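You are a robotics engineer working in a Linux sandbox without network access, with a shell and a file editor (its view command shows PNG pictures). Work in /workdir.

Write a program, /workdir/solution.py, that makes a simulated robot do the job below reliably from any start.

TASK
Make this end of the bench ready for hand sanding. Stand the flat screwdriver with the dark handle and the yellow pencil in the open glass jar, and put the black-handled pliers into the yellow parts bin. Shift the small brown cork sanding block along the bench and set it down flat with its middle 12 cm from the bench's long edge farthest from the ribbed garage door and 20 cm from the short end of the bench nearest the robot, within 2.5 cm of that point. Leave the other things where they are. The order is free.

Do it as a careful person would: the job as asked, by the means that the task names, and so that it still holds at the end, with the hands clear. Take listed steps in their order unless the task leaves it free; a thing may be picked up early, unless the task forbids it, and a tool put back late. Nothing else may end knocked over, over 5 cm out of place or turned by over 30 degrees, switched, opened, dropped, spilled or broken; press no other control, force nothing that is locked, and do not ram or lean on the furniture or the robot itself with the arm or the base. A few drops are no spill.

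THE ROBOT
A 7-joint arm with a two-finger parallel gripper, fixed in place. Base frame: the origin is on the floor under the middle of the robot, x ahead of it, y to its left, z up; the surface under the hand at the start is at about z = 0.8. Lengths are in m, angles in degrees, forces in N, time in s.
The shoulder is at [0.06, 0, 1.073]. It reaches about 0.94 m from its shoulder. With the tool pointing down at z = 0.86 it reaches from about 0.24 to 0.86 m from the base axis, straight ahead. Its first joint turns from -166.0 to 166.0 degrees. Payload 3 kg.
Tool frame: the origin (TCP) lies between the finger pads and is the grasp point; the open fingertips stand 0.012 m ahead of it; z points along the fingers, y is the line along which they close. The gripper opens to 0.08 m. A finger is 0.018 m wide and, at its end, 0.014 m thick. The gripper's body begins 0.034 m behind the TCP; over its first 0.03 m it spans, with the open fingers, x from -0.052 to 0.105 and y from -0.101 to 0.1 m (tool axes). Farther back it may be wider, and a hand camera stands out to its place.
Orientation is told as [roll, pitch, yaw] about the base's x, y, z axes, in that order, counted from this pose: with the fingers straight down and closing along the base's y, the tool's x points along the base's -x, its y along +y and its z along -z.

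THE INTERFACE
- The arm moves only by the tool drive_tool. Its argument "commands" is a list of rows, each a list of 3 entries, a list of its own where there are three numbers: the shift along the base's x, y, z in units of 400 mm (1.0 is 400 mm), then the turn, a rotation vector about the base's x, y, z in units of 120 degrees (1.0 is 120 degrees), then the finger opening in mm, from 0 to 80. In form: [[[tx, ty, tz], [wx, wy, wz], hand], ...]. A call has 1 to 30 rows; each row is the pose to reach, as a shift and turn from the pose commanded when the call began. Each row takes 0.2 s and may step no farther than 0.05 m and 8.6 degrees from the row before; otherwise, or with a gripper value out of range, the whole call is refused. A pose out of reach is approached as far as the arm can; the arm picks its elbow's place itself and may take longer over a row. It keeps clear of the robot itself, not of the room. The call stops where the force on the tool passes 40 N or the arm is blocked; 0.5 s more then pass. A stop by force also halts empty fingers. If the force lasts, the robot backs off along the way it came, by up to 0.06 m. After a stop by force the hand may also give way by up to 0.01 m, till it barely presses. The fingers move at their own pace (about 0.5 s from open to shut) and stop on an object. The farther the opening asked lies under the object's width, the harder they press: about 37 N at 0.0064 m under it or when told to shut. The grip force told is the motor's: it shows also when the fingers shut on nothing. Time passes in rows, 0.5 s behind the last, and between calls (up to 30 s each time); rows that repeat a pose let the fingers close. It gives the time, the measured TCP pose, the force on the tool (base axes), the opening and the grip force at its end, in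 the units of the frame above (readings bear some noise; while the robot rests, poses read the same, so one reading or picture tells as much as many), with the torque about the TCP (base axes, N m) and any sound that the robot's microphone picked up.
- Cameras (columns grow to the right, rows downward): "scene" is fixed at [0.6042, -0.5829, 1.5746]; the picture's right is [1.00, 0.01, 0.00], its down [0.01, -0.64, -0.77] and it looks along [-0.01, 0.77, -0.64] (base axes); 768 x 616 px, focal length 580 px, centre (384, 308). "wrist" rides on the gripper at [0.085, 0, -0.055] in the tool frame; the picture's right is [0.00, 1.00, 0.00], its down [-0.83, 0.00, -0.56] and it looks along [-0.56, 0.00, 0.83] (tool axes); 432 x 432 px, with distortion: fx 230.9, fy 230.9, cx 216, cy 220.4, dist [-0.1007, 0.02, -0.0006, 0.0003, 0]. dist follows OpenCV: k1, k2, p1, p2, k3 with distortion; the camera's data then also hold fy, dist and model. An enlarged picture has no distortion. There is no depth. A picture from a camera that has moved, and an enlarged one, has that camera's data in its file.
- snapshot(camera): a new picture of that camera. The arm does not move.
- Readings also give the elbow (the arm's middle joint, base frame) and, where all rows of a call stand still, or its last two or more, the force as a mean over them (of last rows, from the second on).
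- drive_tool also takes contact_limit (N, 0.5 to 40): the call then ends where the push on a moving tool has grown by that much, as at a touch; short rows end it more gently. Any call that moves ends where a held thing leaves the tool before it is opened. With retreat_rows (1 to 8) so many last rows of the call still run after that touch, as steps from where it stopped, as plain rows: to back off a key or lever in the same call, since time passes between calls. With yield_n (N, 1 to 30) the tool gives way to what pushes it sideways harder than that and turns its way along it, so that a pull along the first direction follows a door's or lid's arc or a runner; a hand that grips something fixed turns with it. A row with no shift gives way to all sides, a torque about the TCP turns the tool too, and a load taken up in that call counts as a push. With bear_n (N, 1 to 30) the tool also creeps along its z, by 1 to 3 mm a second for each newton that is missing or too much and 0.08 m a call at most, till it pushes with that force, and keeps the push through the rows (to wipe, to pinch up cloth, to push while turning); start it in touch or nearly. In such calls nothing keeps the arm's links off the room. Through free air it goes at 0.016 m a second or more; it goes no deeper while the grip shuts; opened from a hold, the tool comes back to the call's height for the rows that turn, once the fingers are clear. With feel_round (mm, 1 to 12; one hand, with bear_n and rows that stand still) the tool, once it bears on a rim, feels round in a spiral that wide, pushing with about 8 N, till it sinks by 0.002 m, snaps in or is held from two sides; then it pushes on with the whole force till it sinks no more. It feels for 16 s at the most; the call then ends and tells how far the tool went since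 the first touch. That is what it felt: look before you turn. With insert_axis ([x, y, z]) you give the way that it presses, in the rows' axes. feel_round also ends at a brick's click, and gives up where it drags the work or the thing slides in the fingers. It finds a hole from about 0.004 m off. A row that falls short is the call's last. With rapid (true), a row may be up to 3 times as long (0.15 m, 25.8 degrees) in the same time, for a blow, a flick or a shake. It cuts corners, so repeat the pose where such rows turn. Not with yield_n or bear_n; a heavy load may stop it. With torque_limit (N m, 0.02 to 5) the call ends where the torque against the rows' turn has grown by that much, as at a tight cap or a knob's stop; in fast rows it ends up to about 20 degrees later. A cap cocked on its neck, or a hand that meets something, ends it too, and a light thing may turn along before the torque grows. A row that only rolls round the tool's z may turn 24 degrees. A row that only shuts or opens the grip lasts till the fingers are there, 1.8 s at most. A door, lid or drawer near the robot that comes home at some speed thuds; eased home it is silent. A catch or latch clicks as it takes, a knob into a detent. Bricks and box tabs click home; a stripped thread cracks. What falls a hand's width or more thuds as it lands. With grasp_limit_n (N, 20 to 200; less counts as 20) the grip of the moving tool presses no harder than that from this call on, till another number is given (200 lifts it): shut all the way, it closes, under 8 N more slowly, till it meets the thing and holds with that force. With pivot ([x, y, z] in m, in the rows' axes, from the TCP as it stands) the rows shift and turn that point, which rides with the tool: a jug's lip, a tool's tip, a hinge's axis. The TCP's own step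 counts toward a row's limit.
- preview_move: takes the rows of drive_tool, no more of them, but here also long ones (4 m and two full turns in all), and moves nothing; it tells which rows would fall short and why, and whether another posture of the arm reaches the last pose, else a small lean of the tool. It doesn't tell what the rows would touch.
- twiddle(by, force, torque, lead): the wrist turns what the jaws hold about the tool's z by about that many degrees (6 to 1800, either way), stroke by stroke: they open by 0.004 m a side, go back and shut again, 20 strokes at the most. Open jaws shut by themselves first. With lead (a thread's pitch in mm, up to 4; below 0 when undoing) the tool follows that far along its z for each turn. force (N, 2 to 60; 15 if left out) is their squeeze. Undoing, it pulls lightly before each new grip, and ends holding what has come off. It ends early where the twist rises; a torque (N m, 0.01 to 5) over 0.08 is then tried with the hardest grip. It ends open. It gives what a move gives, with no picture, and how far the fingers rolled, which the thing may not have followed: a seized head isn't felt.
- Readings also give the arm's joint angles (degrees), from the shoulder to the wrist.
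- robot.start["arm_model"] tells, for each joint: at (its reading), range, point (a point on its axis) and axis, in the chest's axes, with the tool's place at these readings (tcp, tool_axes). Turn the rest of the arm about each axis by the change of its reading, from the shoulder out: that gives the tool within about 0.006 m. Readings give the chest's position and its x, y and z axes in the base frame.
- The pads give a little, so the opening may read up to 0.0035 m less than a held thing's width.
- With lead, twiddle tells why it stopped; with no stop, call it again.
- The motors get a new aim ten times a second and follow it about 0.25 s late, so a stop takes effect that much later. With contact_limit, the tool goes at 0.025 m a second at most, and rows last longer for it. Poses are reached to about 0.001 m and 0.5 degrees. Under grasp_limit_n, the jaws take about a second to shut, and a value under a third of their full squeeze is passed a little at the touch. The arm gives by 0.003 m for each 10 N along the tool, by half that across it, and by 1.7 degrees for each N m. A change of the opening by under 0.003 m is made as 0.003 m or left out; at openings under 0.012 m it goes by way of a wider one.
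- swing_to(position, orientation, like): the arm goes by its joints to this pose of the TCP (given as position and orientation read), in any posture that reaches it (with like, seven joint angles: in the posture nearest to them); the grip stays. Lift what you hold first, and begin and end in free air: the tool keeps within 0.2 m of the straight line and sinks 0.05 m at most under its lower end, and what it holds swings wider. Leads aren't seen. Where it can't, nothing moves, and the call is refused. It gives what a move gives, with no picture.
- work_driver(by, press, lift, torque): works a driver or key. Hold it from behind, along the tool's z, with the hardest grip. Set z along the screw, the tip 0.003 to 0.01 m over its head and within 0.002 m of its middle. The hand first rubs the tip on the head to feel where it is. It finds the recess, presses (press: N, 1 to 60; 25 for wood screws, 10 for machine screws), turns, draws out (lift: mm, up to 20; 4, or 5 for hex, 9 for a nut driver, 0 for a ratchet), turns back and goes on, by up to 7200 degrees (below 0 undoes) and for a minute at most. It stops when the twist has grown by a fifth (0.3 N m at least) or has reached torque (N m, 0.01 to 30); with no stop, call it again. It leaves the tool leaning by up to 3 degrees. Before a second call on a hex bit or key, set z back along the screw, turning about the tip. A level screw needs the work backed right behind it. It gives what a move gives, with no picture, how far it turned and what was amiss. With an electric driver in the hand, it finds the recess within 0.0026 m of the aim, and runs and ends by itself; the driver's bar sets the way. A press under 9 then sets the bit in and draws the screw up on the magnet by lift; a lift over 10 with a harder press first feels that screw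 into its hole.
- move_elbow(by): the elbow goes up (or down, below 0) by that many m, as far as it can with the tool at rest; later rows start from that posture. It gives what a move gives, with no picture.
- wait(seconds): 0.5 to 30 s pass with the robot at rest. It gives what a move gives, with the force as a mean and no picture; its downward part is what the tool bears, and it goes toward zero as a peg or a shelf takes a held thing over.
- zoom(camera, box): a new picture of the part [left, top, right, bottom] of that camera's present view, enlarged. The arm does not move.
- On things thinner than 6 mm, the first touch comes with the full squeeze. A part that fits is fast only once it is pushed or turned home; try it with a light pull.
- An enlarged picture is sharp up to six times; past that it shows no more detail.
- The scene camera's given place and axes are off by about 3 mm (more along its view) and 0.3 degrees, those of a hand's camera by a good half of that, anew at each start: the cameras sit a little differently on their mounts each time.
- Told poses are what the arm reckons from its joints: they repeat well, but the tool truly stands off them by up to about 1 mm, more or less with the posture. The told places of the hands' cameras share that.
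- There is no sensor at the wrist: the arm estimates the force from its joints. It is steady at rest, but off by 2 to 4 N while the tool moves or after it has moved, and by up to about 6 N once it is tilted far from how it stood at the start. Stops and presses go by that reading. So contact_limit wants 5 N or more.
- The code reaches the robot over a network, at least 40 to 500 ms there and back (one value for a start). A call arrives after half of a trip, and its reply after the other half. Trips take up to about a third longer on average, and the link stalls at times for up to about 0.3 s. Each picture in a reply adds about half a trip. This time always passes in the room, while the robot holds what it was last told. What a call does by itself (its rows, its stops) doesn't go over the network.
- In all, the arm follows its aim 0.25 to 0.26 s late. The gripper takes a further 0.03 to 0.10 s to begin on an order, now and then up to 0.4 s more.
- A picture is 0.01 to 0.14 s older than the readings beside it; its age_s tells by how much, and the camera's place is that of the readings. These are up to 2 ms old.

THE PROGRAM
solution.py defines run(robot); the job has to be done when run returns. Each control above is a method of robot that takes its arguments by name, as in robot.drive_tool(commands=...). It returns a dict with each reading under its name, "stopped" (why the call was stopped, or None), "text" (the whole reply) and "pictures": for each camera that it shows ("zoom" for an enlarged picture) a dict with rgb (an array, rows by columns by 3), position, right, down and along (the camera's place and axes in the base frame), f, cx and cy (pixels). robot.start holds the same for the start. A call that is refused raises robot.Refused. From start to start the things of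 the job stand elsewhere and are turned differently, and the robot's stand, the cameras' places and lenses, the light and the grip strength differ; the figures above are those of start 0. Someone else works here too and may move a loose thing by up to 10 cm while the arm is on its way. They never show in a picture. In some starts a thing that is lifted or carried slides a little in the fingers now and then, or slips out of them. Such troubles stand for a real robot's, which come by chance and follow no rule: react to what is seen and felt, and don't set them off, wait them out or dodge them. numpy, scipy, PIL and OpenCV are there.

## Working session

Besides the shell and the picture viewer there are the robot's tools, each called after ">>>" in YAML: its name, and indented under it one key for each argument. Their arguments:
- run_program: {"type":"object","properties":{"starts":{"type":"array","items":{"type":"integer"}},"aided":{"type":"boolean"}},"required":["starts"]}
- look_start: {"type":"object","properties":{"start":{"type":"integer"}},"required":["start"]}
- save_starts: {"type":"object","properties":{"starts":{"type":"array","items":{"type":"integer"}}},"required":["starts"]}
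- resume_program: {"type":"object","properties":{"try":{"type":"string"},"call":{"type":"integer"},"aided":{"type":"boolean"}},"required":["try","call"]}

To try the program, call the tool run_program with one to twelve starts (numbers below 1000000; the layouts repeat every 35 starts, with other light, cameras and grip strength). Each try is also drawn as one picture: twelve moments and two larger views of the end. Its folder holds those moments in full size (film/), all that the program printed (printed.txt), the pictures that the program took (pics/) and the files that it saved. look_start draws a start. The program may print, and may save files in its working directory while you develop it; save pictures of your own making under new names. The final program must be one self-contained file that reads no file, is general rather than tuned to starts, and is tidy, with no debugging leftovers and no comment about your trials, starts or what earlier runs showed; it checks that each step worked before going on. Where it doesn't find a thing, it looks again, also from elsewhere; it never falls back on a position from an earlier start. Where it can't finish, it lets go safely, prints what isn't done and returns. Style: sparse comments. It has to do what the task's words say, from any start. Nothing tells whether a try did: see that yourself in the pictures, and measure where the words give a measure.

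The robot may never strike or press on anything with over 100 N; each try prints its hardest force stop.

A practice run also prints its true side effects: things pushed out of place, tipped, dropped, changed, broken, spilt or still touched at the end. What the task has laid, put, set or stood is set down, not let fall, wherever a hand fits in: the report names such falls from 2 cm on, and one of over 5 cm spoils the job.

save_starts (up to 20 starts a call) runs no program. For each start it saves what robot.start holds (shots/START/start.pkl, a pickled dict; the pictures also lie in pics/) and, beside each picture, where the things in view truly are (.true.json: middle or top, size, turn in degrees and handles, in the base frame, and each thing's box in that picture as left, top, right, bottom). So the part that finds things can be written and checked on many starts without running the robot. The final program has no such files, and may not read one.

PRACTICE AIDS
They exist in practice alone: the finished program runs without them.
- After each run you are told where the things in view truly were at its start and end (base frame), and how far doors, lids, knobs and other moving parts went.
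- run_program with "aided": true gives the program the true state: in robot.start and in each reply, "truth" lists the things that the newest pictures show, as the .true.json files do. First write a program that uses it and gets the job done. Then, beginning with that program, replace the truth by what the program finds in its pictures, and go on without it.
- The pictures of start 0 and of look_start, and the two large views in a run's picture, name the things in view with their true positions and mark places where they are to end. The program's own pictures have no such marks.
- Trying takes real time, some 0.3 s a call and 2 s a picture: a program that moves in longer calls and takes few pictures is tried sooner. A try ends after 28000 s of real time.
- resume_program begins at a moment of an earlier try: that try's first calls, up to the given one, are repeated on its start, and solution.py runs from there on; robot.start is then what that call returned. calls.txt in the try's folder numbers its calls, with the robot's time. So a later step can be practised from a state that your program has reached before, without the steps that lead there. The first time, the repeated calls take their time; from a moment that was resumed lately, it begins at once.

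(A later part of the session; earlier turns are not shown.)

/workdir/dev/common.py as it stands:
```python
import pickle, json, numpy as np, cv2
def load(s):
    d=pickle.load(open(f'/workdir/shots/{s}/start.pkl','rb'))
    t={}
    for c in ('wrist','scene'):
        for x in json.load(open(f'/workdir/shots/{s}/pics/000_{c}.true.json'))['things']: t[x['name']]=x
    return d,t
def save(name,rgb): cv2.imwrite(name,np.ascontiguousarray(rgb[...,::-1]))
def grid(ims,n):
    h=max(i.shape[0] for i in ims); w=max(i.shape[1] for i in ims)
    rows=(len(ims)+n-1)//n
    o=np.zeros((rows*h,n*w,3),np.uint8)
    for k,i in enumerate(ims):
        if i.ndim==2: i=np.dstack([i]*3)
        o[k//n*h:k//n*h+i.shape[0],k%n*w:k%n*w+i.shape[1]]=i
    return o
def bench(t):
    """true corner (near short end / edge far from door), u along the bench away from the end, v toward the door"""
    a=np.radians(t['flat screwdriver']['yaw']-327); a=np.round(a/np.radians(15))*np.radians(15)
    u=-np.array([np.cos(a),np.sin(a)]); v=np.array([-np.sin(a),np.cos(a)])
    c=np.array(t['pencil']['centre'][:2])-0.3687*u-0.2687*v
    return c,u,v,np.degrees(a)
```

View /workdir/dev/a.png

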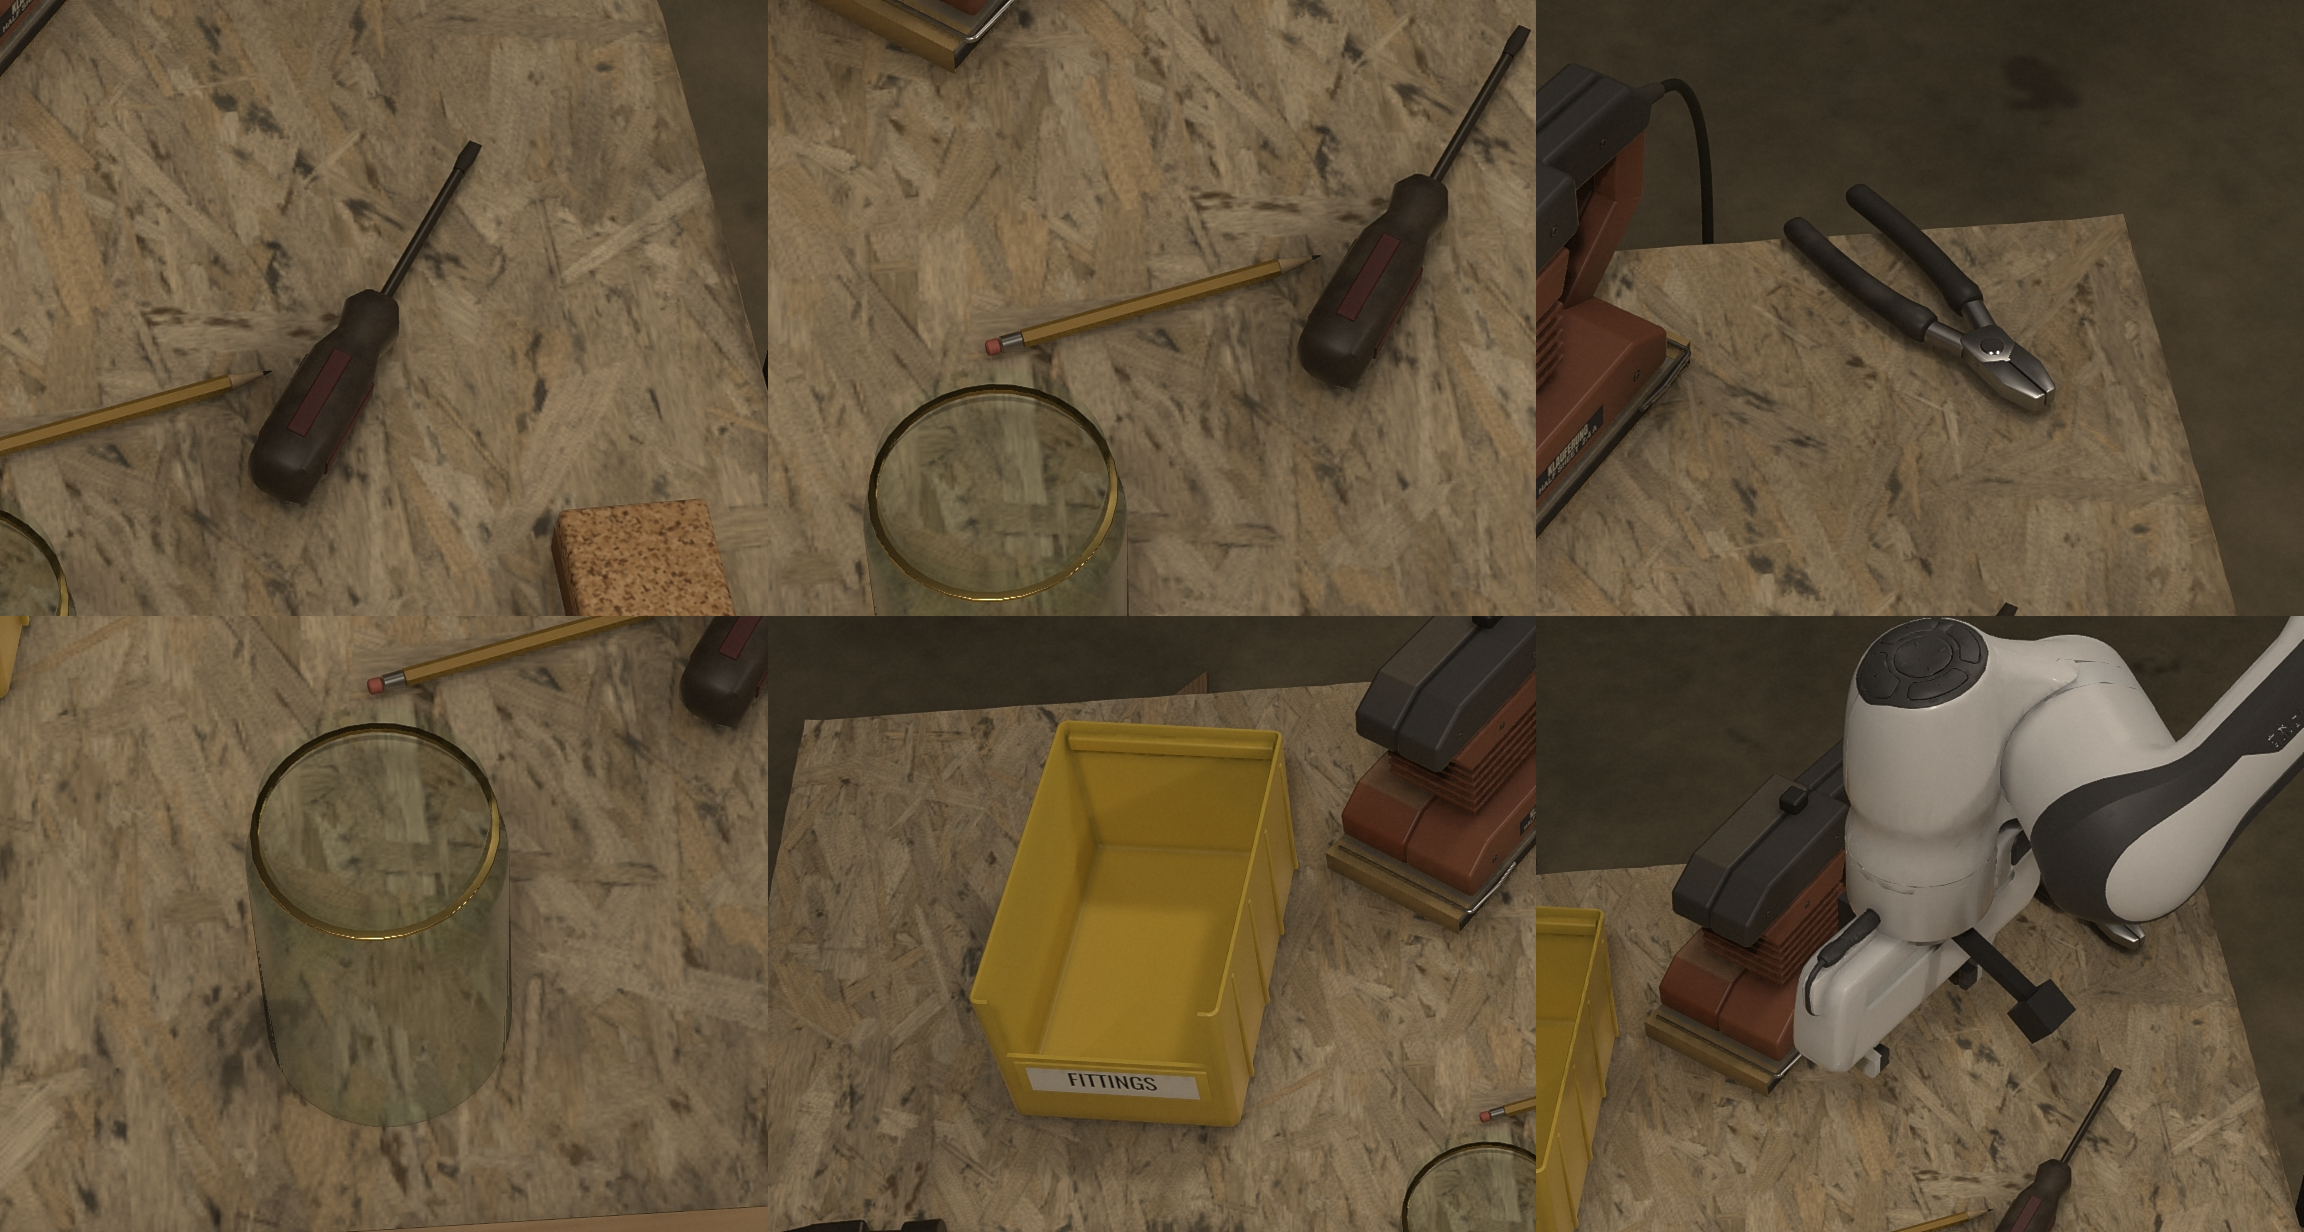

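View /workdir/dev/b.png

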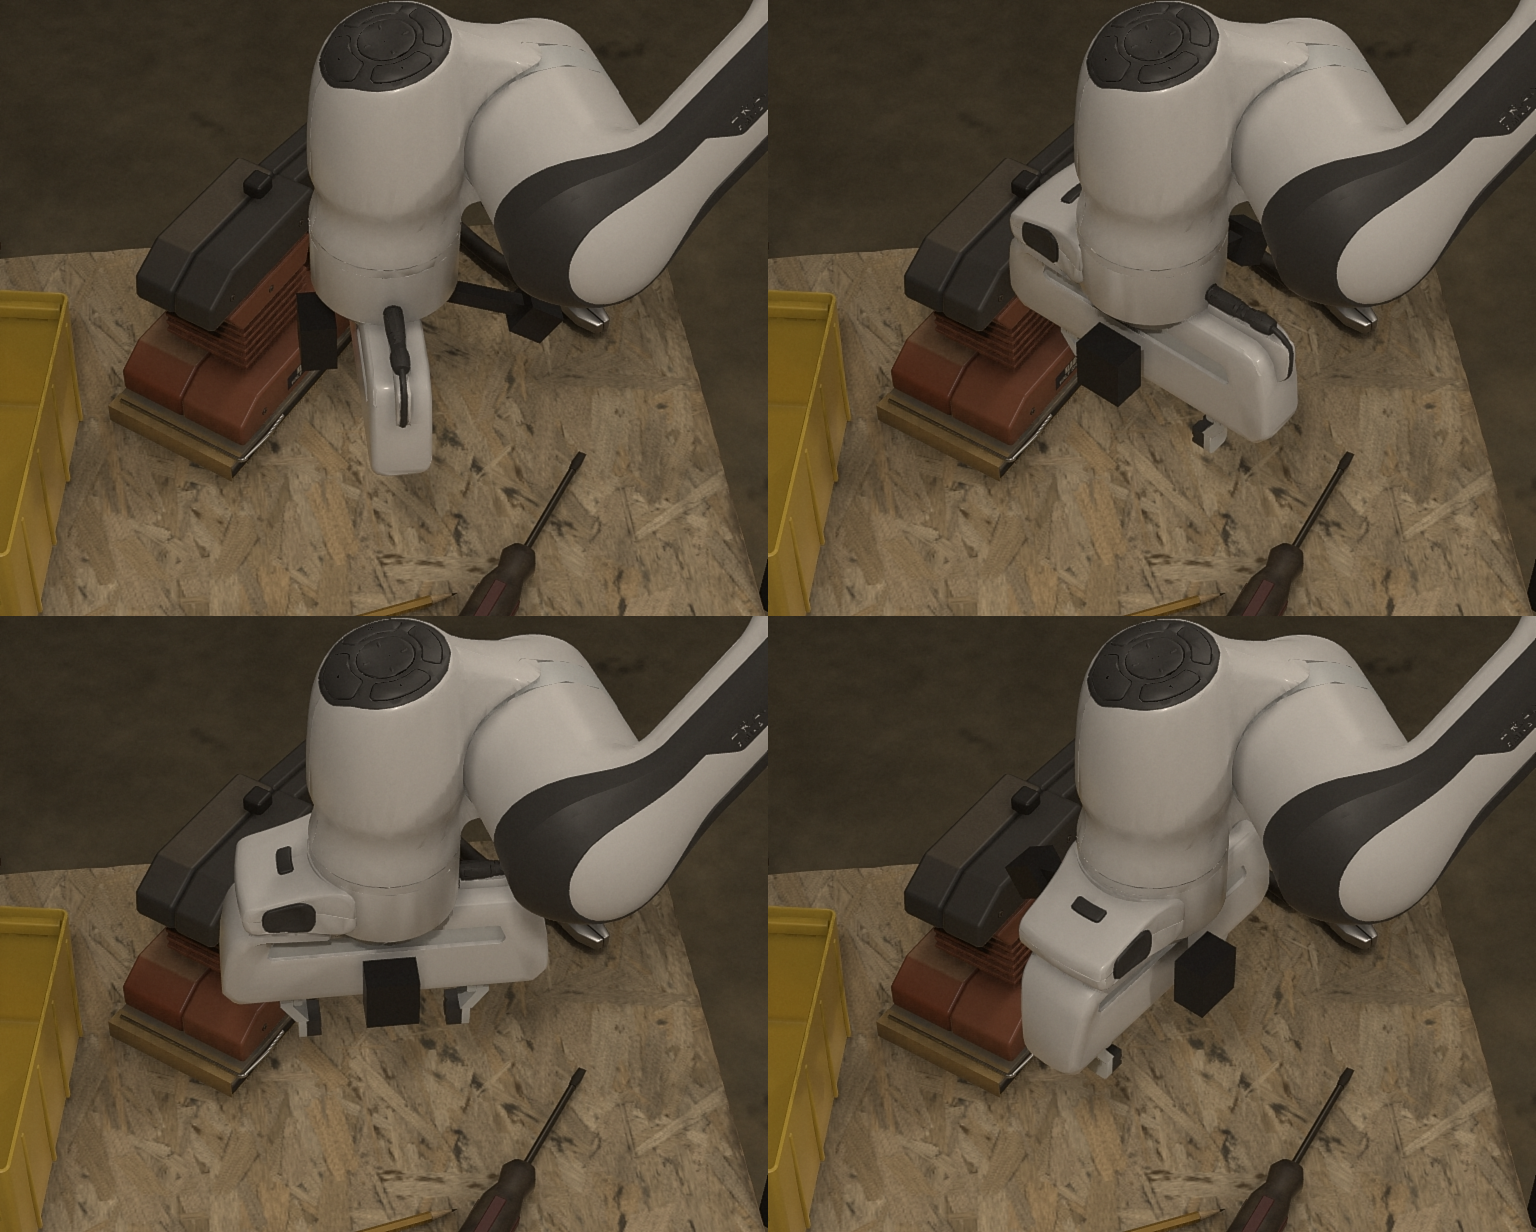

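View /workdir/dev/c.png

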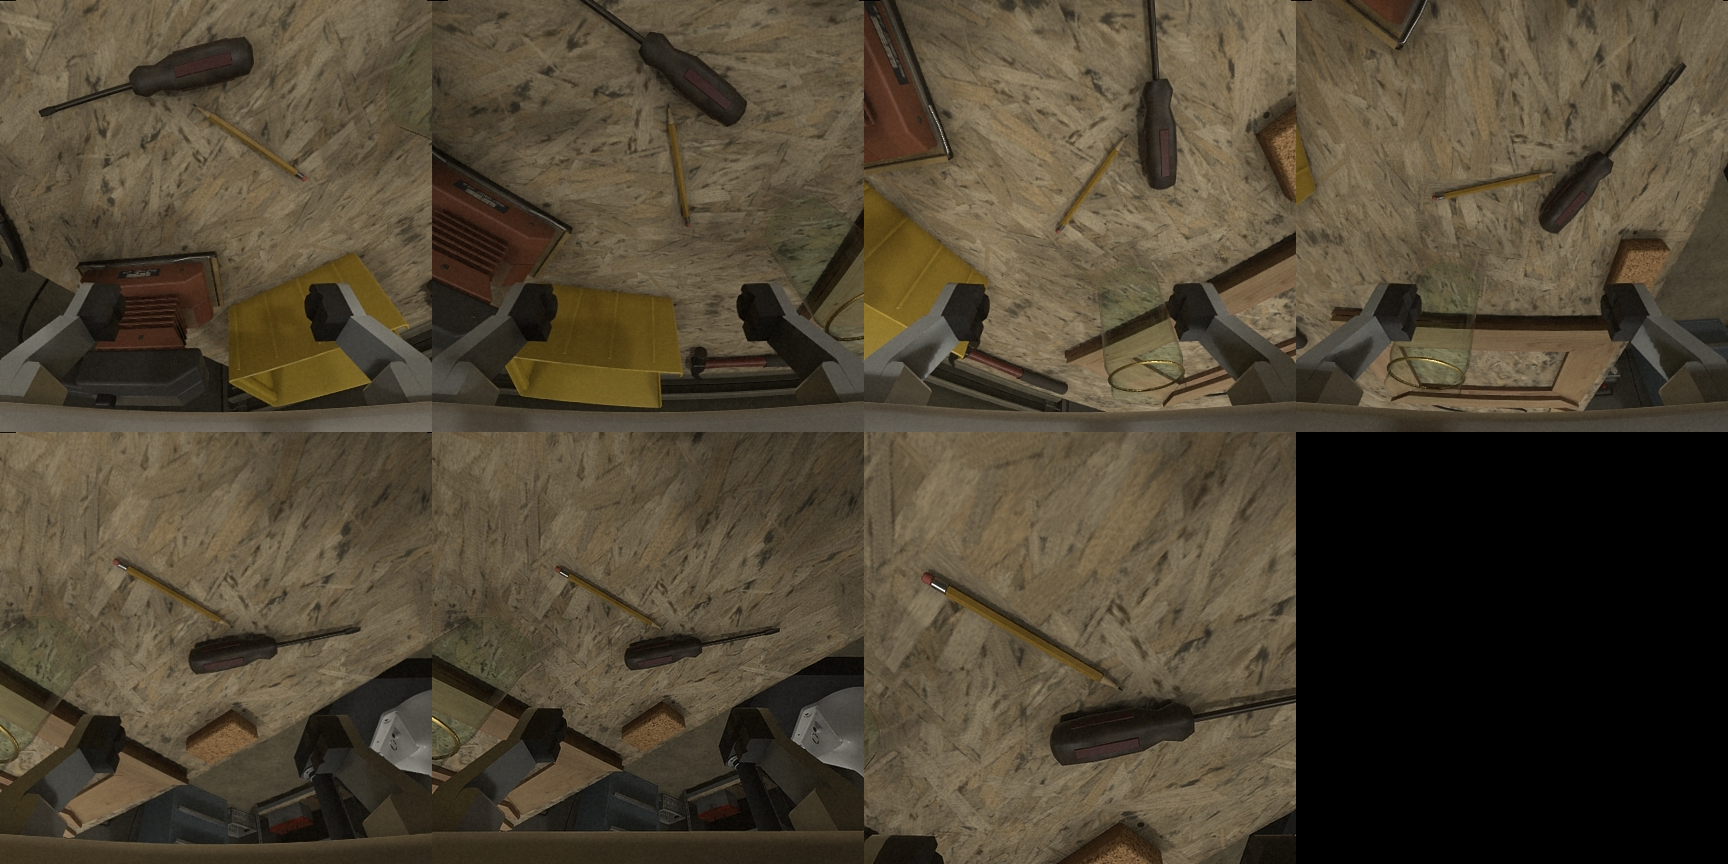

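```bash
cd /workdir; cat > solution.py <<'E'
import numpy as np, pickle
from scipy.spatial.transform import Rotation as Rot
R0=np.diag([-1.,1,-1])
def run(robot):
    st=robot.start
    sc=st['pictures']['scene']
    def px(p):
        d=np.array(p)-sc['position']; z=d@sc['along']
        return sc['cx']+sc['f']*(d@sc['right'])/z, sc['cy']+sc['f']*(d@sc['down'])/z
    out=[]
    def zoom(p,h,r0=None):
        x,y=px(p)
        r=robot.zoom(camera='scene',box=[int(x-h*1.25),int(y-h),int(x+h*1.25),int(y+h)])
        out.append((r0,r['pictures']['zoom'])); return r
    def swing(p,R):
        return robot.swing_to(position=[float(x) for x in p],orientation=[float(x) for x in Rot.from_matrix(R@R0.T).as_euler('xyz',degrees=True)])
    p=np.array([0.42,0.30,1.06])
    v=p-sc['position']; v/=np.linalg.norm(v)
    z=np.array([0,0,-1.]); z-=v*(z@v); z/=np.linalg.norm(z)
    for y in (v,np.cross(z,v),-np.cross(z,v),-v):
        R=np.c_[np.cross(y,z),y,z]
        try: r=swing(p,R)
        except robot.Refused as e: print('ref',e); continue
        print(r['text'])
        zoom(p-z*0.03,62,r)
        zoom(p-z*0.12,130,r)
        r=robot.drive_tool(commands=[[[0,0,0],[0,0,0],8]]*3)
        zoom(p-z*0.03,62,r)
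        out.append((r,robot.snapshot(camera='wrist')['pictures']['wrist']))
        r=robot.drive_tool(commands=[[[0,0,0],[0,0,0],80]]*3)
    T={t['name']:t for t in st['truth']}
    for n in ('flat screwdriver','pencil','pliers','sanding block','brush jar','parts bin'):
        c=np.array(T[n]['centre']); a=np.arctan2(c[1],c[0]-.06); e=np.array([np.cos(a),np.sin(a),0]); 
        tilt=0 if n in ('brush jar','parts bin') else -25
        R=Rot.from_euler('z',a).as_matrix()@Rot.from_euler('y',-tilt,degrees=True).as_matrix()@R0
        al=R@np.array([-.56,0,.83]); cam=c-al*0.42; p=cam-R@np.array([.085,0,-.055])
        try: r=swing(p,R)
        except robot.Refused as e: print('ref',n,e); continue
        out.append((r,robot.snapshot(camera='wrist')['pictures']['wrist']))
        h=75 if n!='parts bin' else 110
        out.append((r,robot.zoom(camera='wrist',box=[216-h,220-h,216+h,220+h])['pictures']['zoom']))
    pickle.dump((out,T),open('probe.pkl','wb'))
E
```

```text
(no output)
```

>>> run_program:
  starts: [5]
  aided: true

```text
start 5: the program ran to its end; ended at 47 s after 44 calls; force stops 0; side effects: none; picture: runs/004_start5/film.png
truly, at the start (base frame, m): flat screwdriver middle [0.589, 0.216, 0.813], turned -168.0 degrees; brush jar middle [0.867, 0.003, 0.879], turned -143.0 degrees; pencil middle [0.706, 0.156, 0.804], turned -122.0 degrees; pliers middle [0.345, 0.113, 0.808], turned 101.0 degrees; parts bin middle [0.813, -0.266, 0.862], turned 11.0 degrees; sanding block middle [0.599, 0.4, 0.815], turned -135.0 degrees; sheet sander switch middle [0.543, -0.066, 0.969], slid to 0.0 (shut 0.0, open 0.01); sheet sander middle [0.534, -0.067, 0.883], turned 7.0 degrees; rear paper clamp middle [0.472, -0.051, 0.819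], turned to -0.0 degrees (shut 0.0, open 70.0); front paper clamp middle [0.651, -0.029, 0.819], turned to -0.0 degrees (shut 0.0, open 70.0)
truly, at the end (base frame, m): flat screwdriver middle [0.589, 0.216, 0.813], turned -168.0 degrees; brush jar middle [0.867, 0.003, 0.879], turned -143.0 degrees; pencil middle [0.706, 0.156, 0.804], turned -122.0 degrees; pliers middle [0.345, 0.113, 0.808], turned 101.0 degrees; parts bin middle [0.813, -0.266, 0.862], turned 11.0 degrees; sanding block middle [0.599, 0.4, 0.815], turned -135.0 degrees; sheet sander switch middle [0.543, -0.066, 0.969], slid to 0.0 (shut 0.0, open 0.01); sheet sander middle [0.534, -0.067, 0.883], turned 7.0 degrees; front paper clamp middle [0.651, -0.029, 0.819], turned to -0.0 degrees (shut 0.0, open 70.0); rear paper clamp middle [0.472, -0.051, 0.819], turned to -0.0 degrees (shut 0.0, open 70.0)
truly, parts that move: sheet sander switch slides from 0 (shut) to 10 (open) mm: 0 at the start, 0 to 0 on the way, 0 at the end; rear paper clamp turns from 0 (shut) to 70 (open) degrees: -0 at the start, -0 to -0 on the way, -0 at the end; front paper clamp turns from 0 (shut) to 70 (open) degrees: -0 at the start, -0 to -0 on the way, -0 at the end
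time: 4.8
position: [0.42, 0.3003, 1.0596]
orientation: [-44.9, 0.1, -147.7]
wrist_force: [0.2, -1.3, 2.2]
ft_torque: [-0.1, -0.14, 0.1]
opening: 0.08
grasp_force: 0.1
joint angles: [110.0, -52.8, -77.1, 138.3, -8.0, 52.3, -169.8]
elbow: [0.2181, -0.1979, 1.279]
chest position: [0.0001, 0.0, 1.0732]
chest axes: [[1.0, 0.0001, 0.0], [-0.0001, 1.0, 0.0], [0.0, 0.0, 1.0]]
time: 11.5
position: [0.4198, 0.2997, 1.0604]
orientation: [-0.1, -44.9, 122.3]
wrist_force: [0.7, -1.1, 3.3]
ft_torque: [-0.4, -0.16, -0.16]
opening: 0.0794
grasp_force: 0.0
joint angles: [47.0, -9.6, -21.5, 135.1, 45.2, 67.7, -119.5]
elbow: [0.098, -0.0039, 1.3968]
chest position: [0.0001, 0.0, 1.0732]
chest axes: [[1.0, 0.0, 0.0], [0.0, 1.0, 0.0], [0.0, 0.0, 1.0]]
time: 20.8
position: [0.4201, 0.2996, 1.0603]
orientation: [0.1, 44.8, -57.6]
wrist_force: [1.0, -1.1, 3.5]
ft_torque: [-0.33, -0.14, 0.0]
opening: 0.0798
grasp_force: 0.0
joint angles: [20.7, -8.8, 3.8, 134.6, 48.4, 70.4, 58.2]
elbow: [0.089, 0.0169, 1.3978]
chest position: [0.0001, 0.0, 1.0732]
chest axes: [[1.0, 0.0, 0.0], [0.0, 1.0, 0.0], [0.0, 0.0, 1.0]]
time: 28.0
position: [0.42, 0.2994, 1.06]
orientation: [44.8, 0.0, 32.3]
wrist_force: [-2.3, -1.3, 0.8]
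ft_torque: [-0.24, -0.39, -0.01]
opening: 0.08
grasp_force: 0.0
joint angles: [31.2, -8.8, -6.3, 134.8, 47.1, 69.4, -30.9]
elbow: [0.093, 0.009, 1.3981]
chest position: [0.0001, 0.0, 1.0732]
chest axes: [[1.0, 0.0, 0.0], [0.0, 1.0, 0.0], [0.0, 0.0, 1.0]]
ref sanding block it found no way there; nothing moved
```

```bash
cd /workdir/dev; cat >> common.py <<'E'
from scipy.spatial.transform import Rotation as Rot
R0=np.diag([-1.,1,-1])
def pose(r): return np.array(r['position']), Rot.from_euler('xyz',r['orientation'],degrees=True).as_matrix()@R0
def proj(pic,P):
    d=np.asarray(P)-pic['position']; z=d@pic['along']; x=(d@pic['right'])/z; y=(d@pic['down'])/z
    if 'dist' in pic:
        k1,k2,p1,p2,k3=pic['dist']; r2=x*x+y*y; g=1+k1*r2+k2*r2*r2
        x,y=x*g+2*p1*x*y+p2*(r2+2*x*x), y*g+p1*(r2+2*y*y)+2*p2*x*y
    return np.stack([pic['cx']+pic['f']*x, pic['cy']+pic['f']*y],-1)
def plane(pic,o,ea,eb,ra,rb,res,step=0.01,gain=1.0):
    A=np.arange(ra[0],ra[1],res); B=np.arange(rb[0],rb[1],res)
    P=o+A[None,:,None]*ea+B[:,None,None]*eb
    uv=(proj(pic,P)-.5).astype(np.float32)
    im=cv2.remap(pic['rgb'],uv[...,0],uv[...,1],cv2.INTER_LINEAR)
    im=(255*np.clip(im/255*gain,0,1)**0.7).astype(np.uint8)
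    if step:
        ov=im.copy()
        for a in np.arange(np.ceil(ra[0]/step)*step,ra[1],step):
            x=int(round((a-ra[0])/res)); cv2.line(ov,(x,0),(x,len(B)),(0,255,255) if abs(a)<1e-6 else (0,160,255),1); cv2.putText(im,f'{a*1000:.0f}',(x,10),0,.33,(255,255,255))
        for b in np.arange(np.ceil(rb[0]/step)*step,rb[1],step):
            y=int(round((b-rb[0])/res)); cv2.line(ov,(0,y),(len(A),y),(0,255,255) if abs(b)<1e-6 else (0,160,255),1); cv2.putText(im,f'{b*1000:.0f}',(0,y),0,.33,(255,255,255))
        im=cv2.addWeighted(im,.7,ov,.3,0)
    return im
E
python3 -c "
from common import *
o,T=pickle.load(open('../runs/004_start5/probe.pkl','rb'))
ims=[]
r,pic=o[2]; p,R=pose(r); ims.append(plane(pic,p,R[:,0],R[:,2],(-.08,.13),(-.13,.03),.00027))
r,pic=o[4]; p,R=pose(r); ims.append(plane(pic,p,R[:,1],R[:,2],(-.105,.105),(-.13,.03),.00027))
r,pic=o[6]; p,R=pose(r); ims.append(plane(pic,p,R[:,1],R[:,2],(-.105,.105),(-.13,.03),.00027))
r,pic=o[10]; p,R=pose(r); ims.append(plane(pic,p,R[:,1],R[:,2],(-.105,.105),(-.13,.03),.00027))
save('a.png',grid(ims,2))
"
```

```text
(no output)
```

View /workdir/dev/a.png

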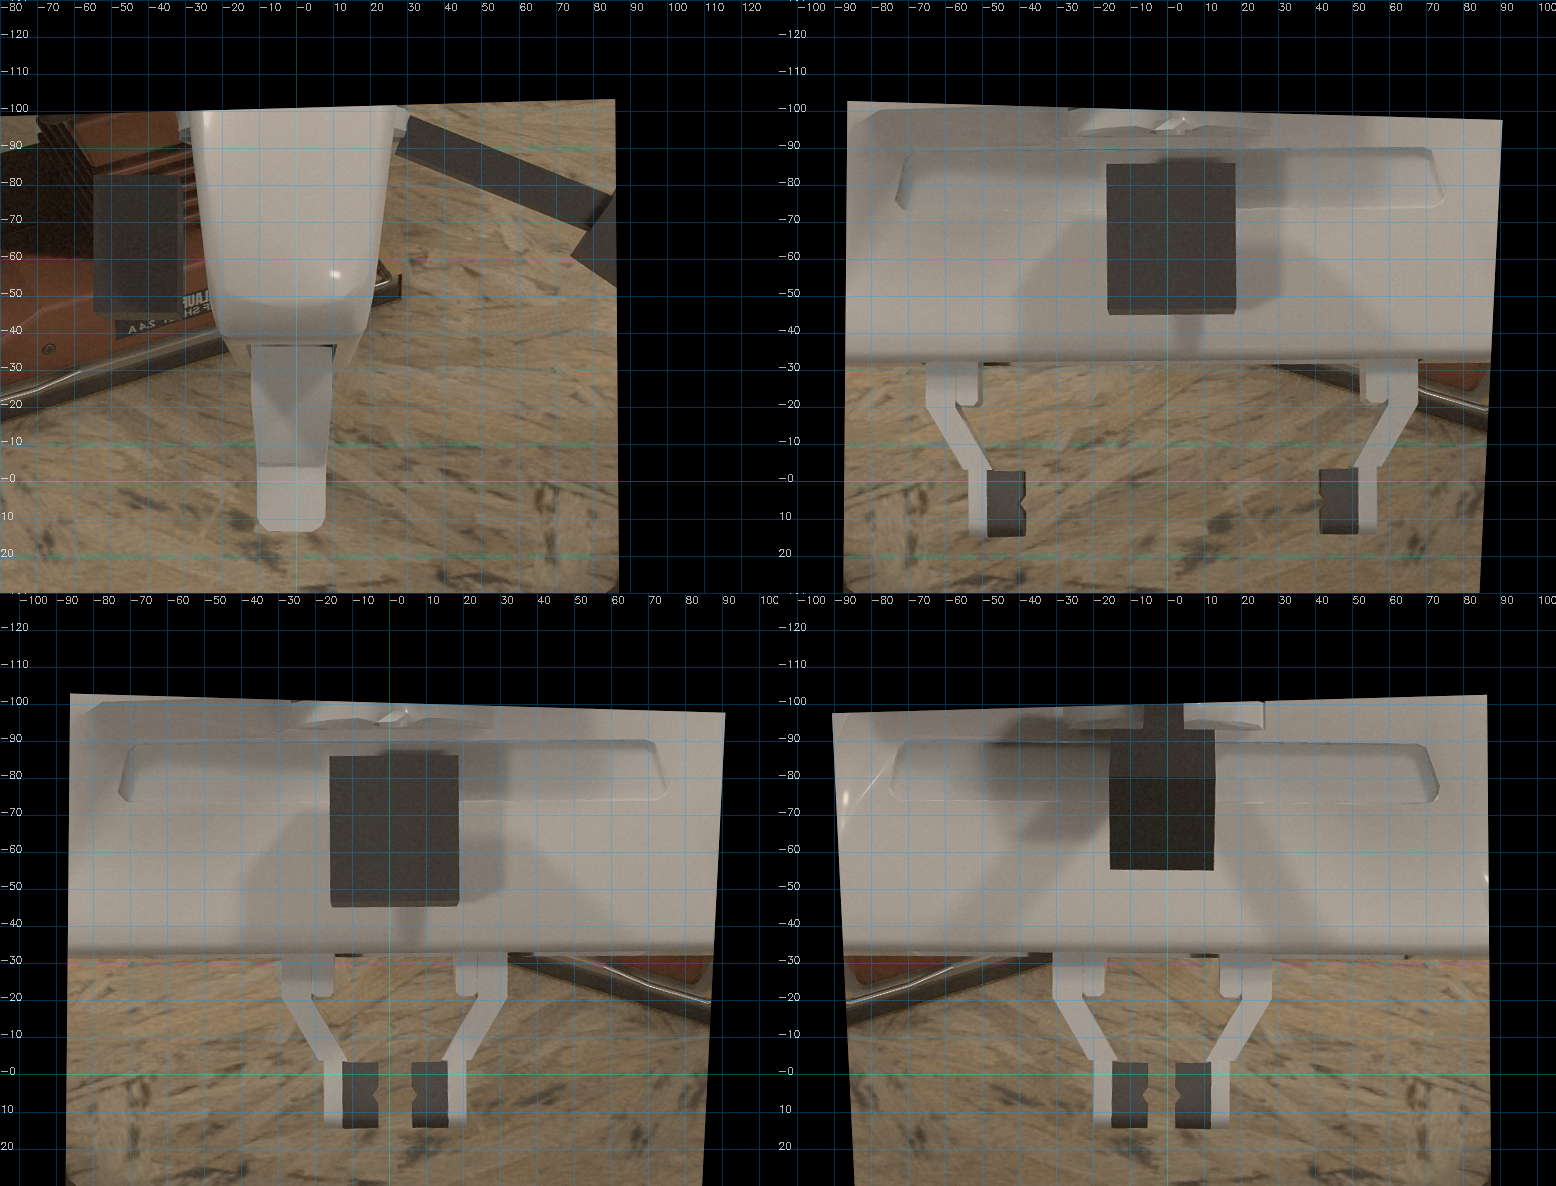

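```bash
cd /workdir/dev; python3 -c "
from common import *
o,T=pickle.load(open('../runs/004_start5/probe.pkl','rb'))
ims=[]
for n,k,z,ra,rb,res,dy in (('flat screwdriver',17,.813,.125,.04,.0003,0),('pencil',19,.804,.125,.04,.0003,90),('pliers',21,.808,.125,.05,.0003,0)):
    c=np.array(T[n]['centre']); c[2]=z; a=np.radians(T[n]['yaw']+dy); e=np.array([np.cos(a),np.sin(a),0]); f=np.array([e[1],-e[0],0])
    ims.append(plane(o[k][1],c,e,f,(-ra,ra),(-rb,rb),res,gain=1.3))
save('a.png',np.vstack(ims))
save('b.png',grid([cv2.resize(o[k][1]['rgb'],None,fx=1.5,fy=1.5) for k in (22,23,24,25,3,7)],3))
print(len(o),T)
"
```

```text
26 {'flat screwdriver': {'name': 'flat screwdriver', 'centre': [0.589, 0.216, 0.813], 'size': [0.215, 0.032, 0.032], 'yaw': -168.0, 'tilt': 3, 'foot_top_z': [0.793, 0.834]}, 'brush jar': {'name': 'brush jar', 'centre': [0.867, 0.003, 0.879], 'size': [0.096, 0.096, 0.158], 'yaw': -143.0, 'tilt': 0, 'foot_top_z': [0.8, 0.958]}, 'pencil': {'name': 'pencil', 'centre': [0.706, 0.156, 0.804], 'size': [0.008, 0.007, 0.147], 'yaw': -122.0, 'tilt': 90, 'foot_top_z': [0.8, 0.808]}, 'pliers': {'name': 'pliers', 'centre': [0.345, 0.113, 0.808], 'size': [0.173, 0.04, 0.016], 'yaw': 101.0, 'tilt': 1, 'foot_top_z': [0.798, 0.817], 'handles': [[0.346, 0.072, 0.807]]}, 'parts bin': {'name': 'parts bin', 'centre': [0.813, -0.266, 0.862], 'size': [0.15, 0.235, 0.125], 'yaw': 11.0, 'tilt': 0, 'foot_top_z': [0.8, 0.925], 'handles': [[0.835, -0.379, 0.865]]}, 'sanding block': {'name': 'sanding block', 'centre': [0.599, 0.4, 0.815], 'size': [0.11, 0.062, 0.03], 'yaw': -135.0, 'tilt': 0, 'foot_top_z': [0.8, 0.83]}, 'sheet sander switch': {'name': 'sheet sander switch', 'centre': [0.543, -0.066, 0.969], 'handles': [[0.543, -0.066, 0.972]], 'moves': 'slides', 'axis': [0.99, 0.12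, 0.0], 'now': 0.0, 'shut_open': [0.0, 0.01]}, 'sheet sander': {'name': 'sheet sander', 'centre': [0.534, -0.067, 0.883], 'size': [0.275, 0.112, 0.166], 'yaw': 7.0, 'tilt': 0, 'foot_top_z': [0.8, 0.966]}, 'rear paper clamp': {'name': 'rear paper clamp', 'centre': [0.472, -0.051, 0.819], 'handles': [[0.501, -0.007, 0.823]], 'moves': 'turns', 'axis': [0.12, -0.99, 0.0], 'pivot': [0.466, -0.076, 0.818], 'now': -0.0, 'shut_open': [0.0, 70.0]}, 'front paper clamp': {'name': 'front paper clamp', 'centre': [0.651, -0.029, 0.819], 'handles': [[0.612, 0.007, 0.823]], 'moves': 'turns', 'axis': [-0.12, 0.99, 0.0], 'pivot': [0.663, -0.051, 0.818], 'now': -0.0, 'shut_open': [0.0, 70.0]}}
```

View /workdir/dev/a.png

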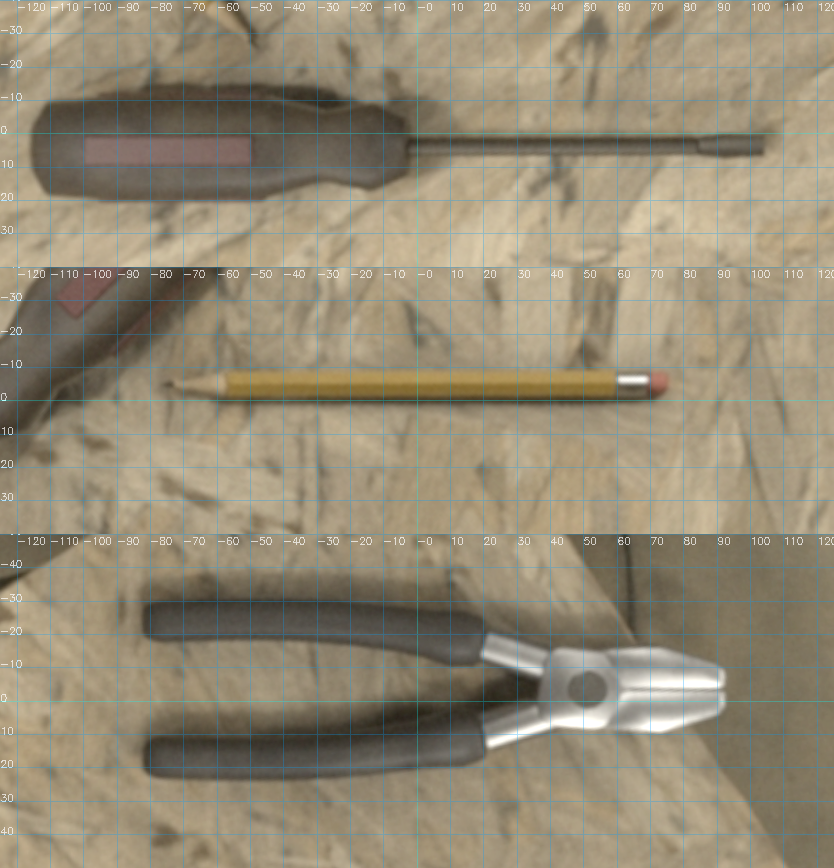

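View /workdir/dev/b.png

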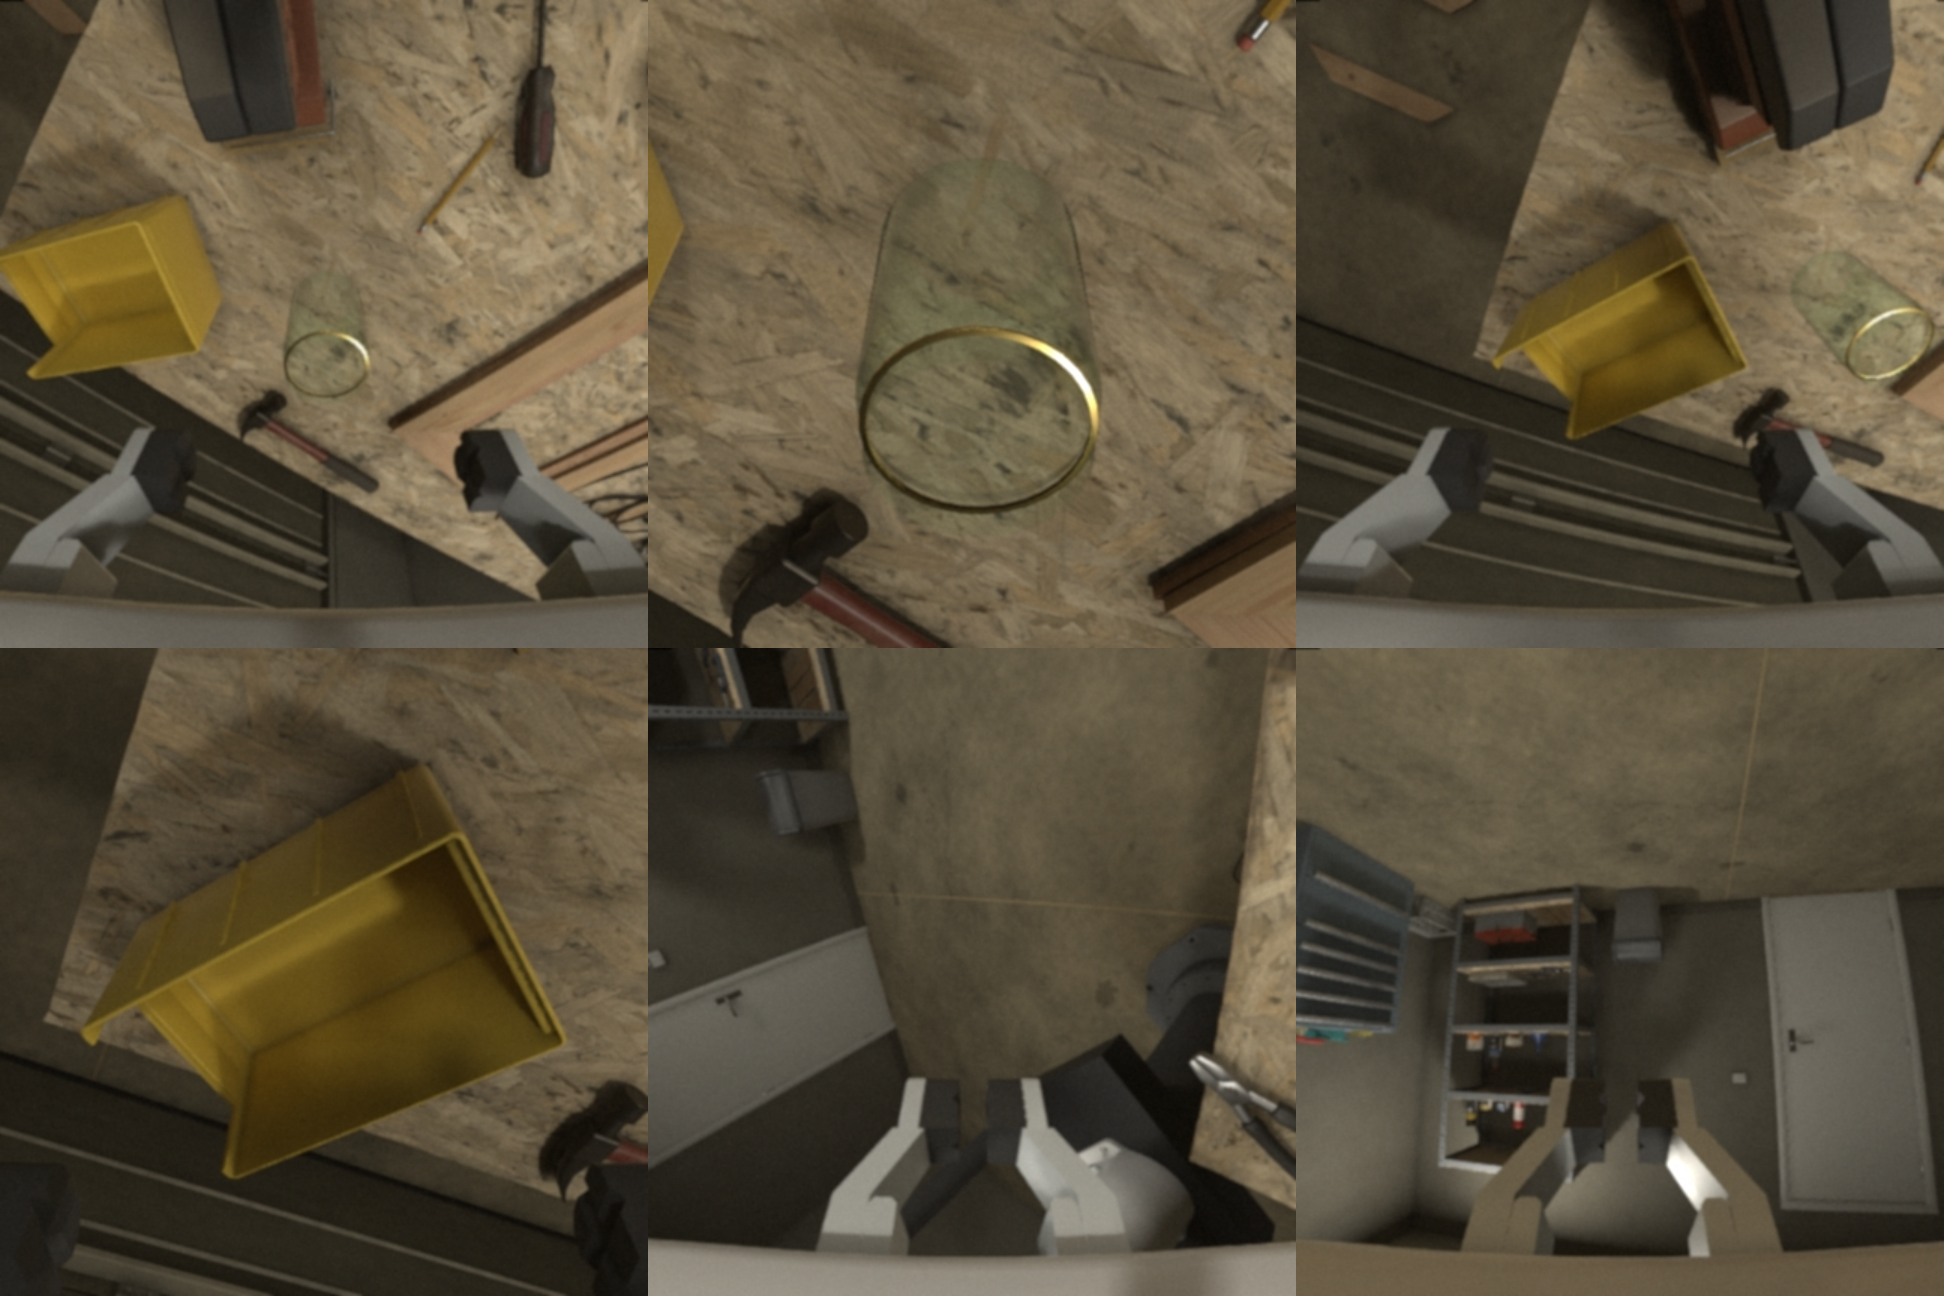

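```bash
cd /workdir/dev; python3 -c "
from common import *
# bin / jar / sander shapes: overlay guessed wireframes on pictures
def T_(x): 
    a=np.radians(x['yaw']); return np.array(x['centre'][:2]+[0.8]), Rot.from_euler('z',a).as_matrix()
o=pickle.load(open('../runs/003_start2/probe.pkl','rb')); d,t=load(2)
pic=o[4]['pictures']['zoom']; c,R=T_(t['parts bin'])
ims=[plane(pic,c+[0,0,.125],R[:,0],-R[:,1],(-.1,.1),(-.14,.14),.0004), plane(pic,c+[0,0,.003],R[:,0],-R[:,1],(-.1,.1),(-.14,.14),.0004),plane(pic,c+R[:,1]*-0.1175,R[:,0],-R[:,2],(-.1,.1),(-.2,.08),.0004)]
pic=o[3]['pictures']['zoom']; c,R=T_(t['brush jar'])
ims.append(plane(pic,c+[0,0,.156],pic['right'],np.cross(pic['right'],[0,0,1]),(-.06,.06),(-.07,.07),.0002))
save('a.png',np.hstack([i[:700] for i in ims]))
ims=[]
for s,sg in ((4,1),(5,1),(2,1)):
    d,t=load(s); pic=d['pictures']['scene']; c,R=T_(t['sheet sander'])
    ims.append(plane(pic,c,R[:,0],-R[:,2],(-.22,.18),(-.2,.04),.0006,step=.02))
for s,sg in ((4,1),(5,1),(2,1)):
    d,t=load(s); pic=d['pictures']['scene']; c,R=T_(t['sheet sander'])
    ims.append(plane(pic,c+[0,0,.16],R[:,0],-R[:,1],(-.22,.18),(-.12,.12),.0006,step=.02))
save('b.png',grid(ims,3))
"
```

```text
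(no output)
```

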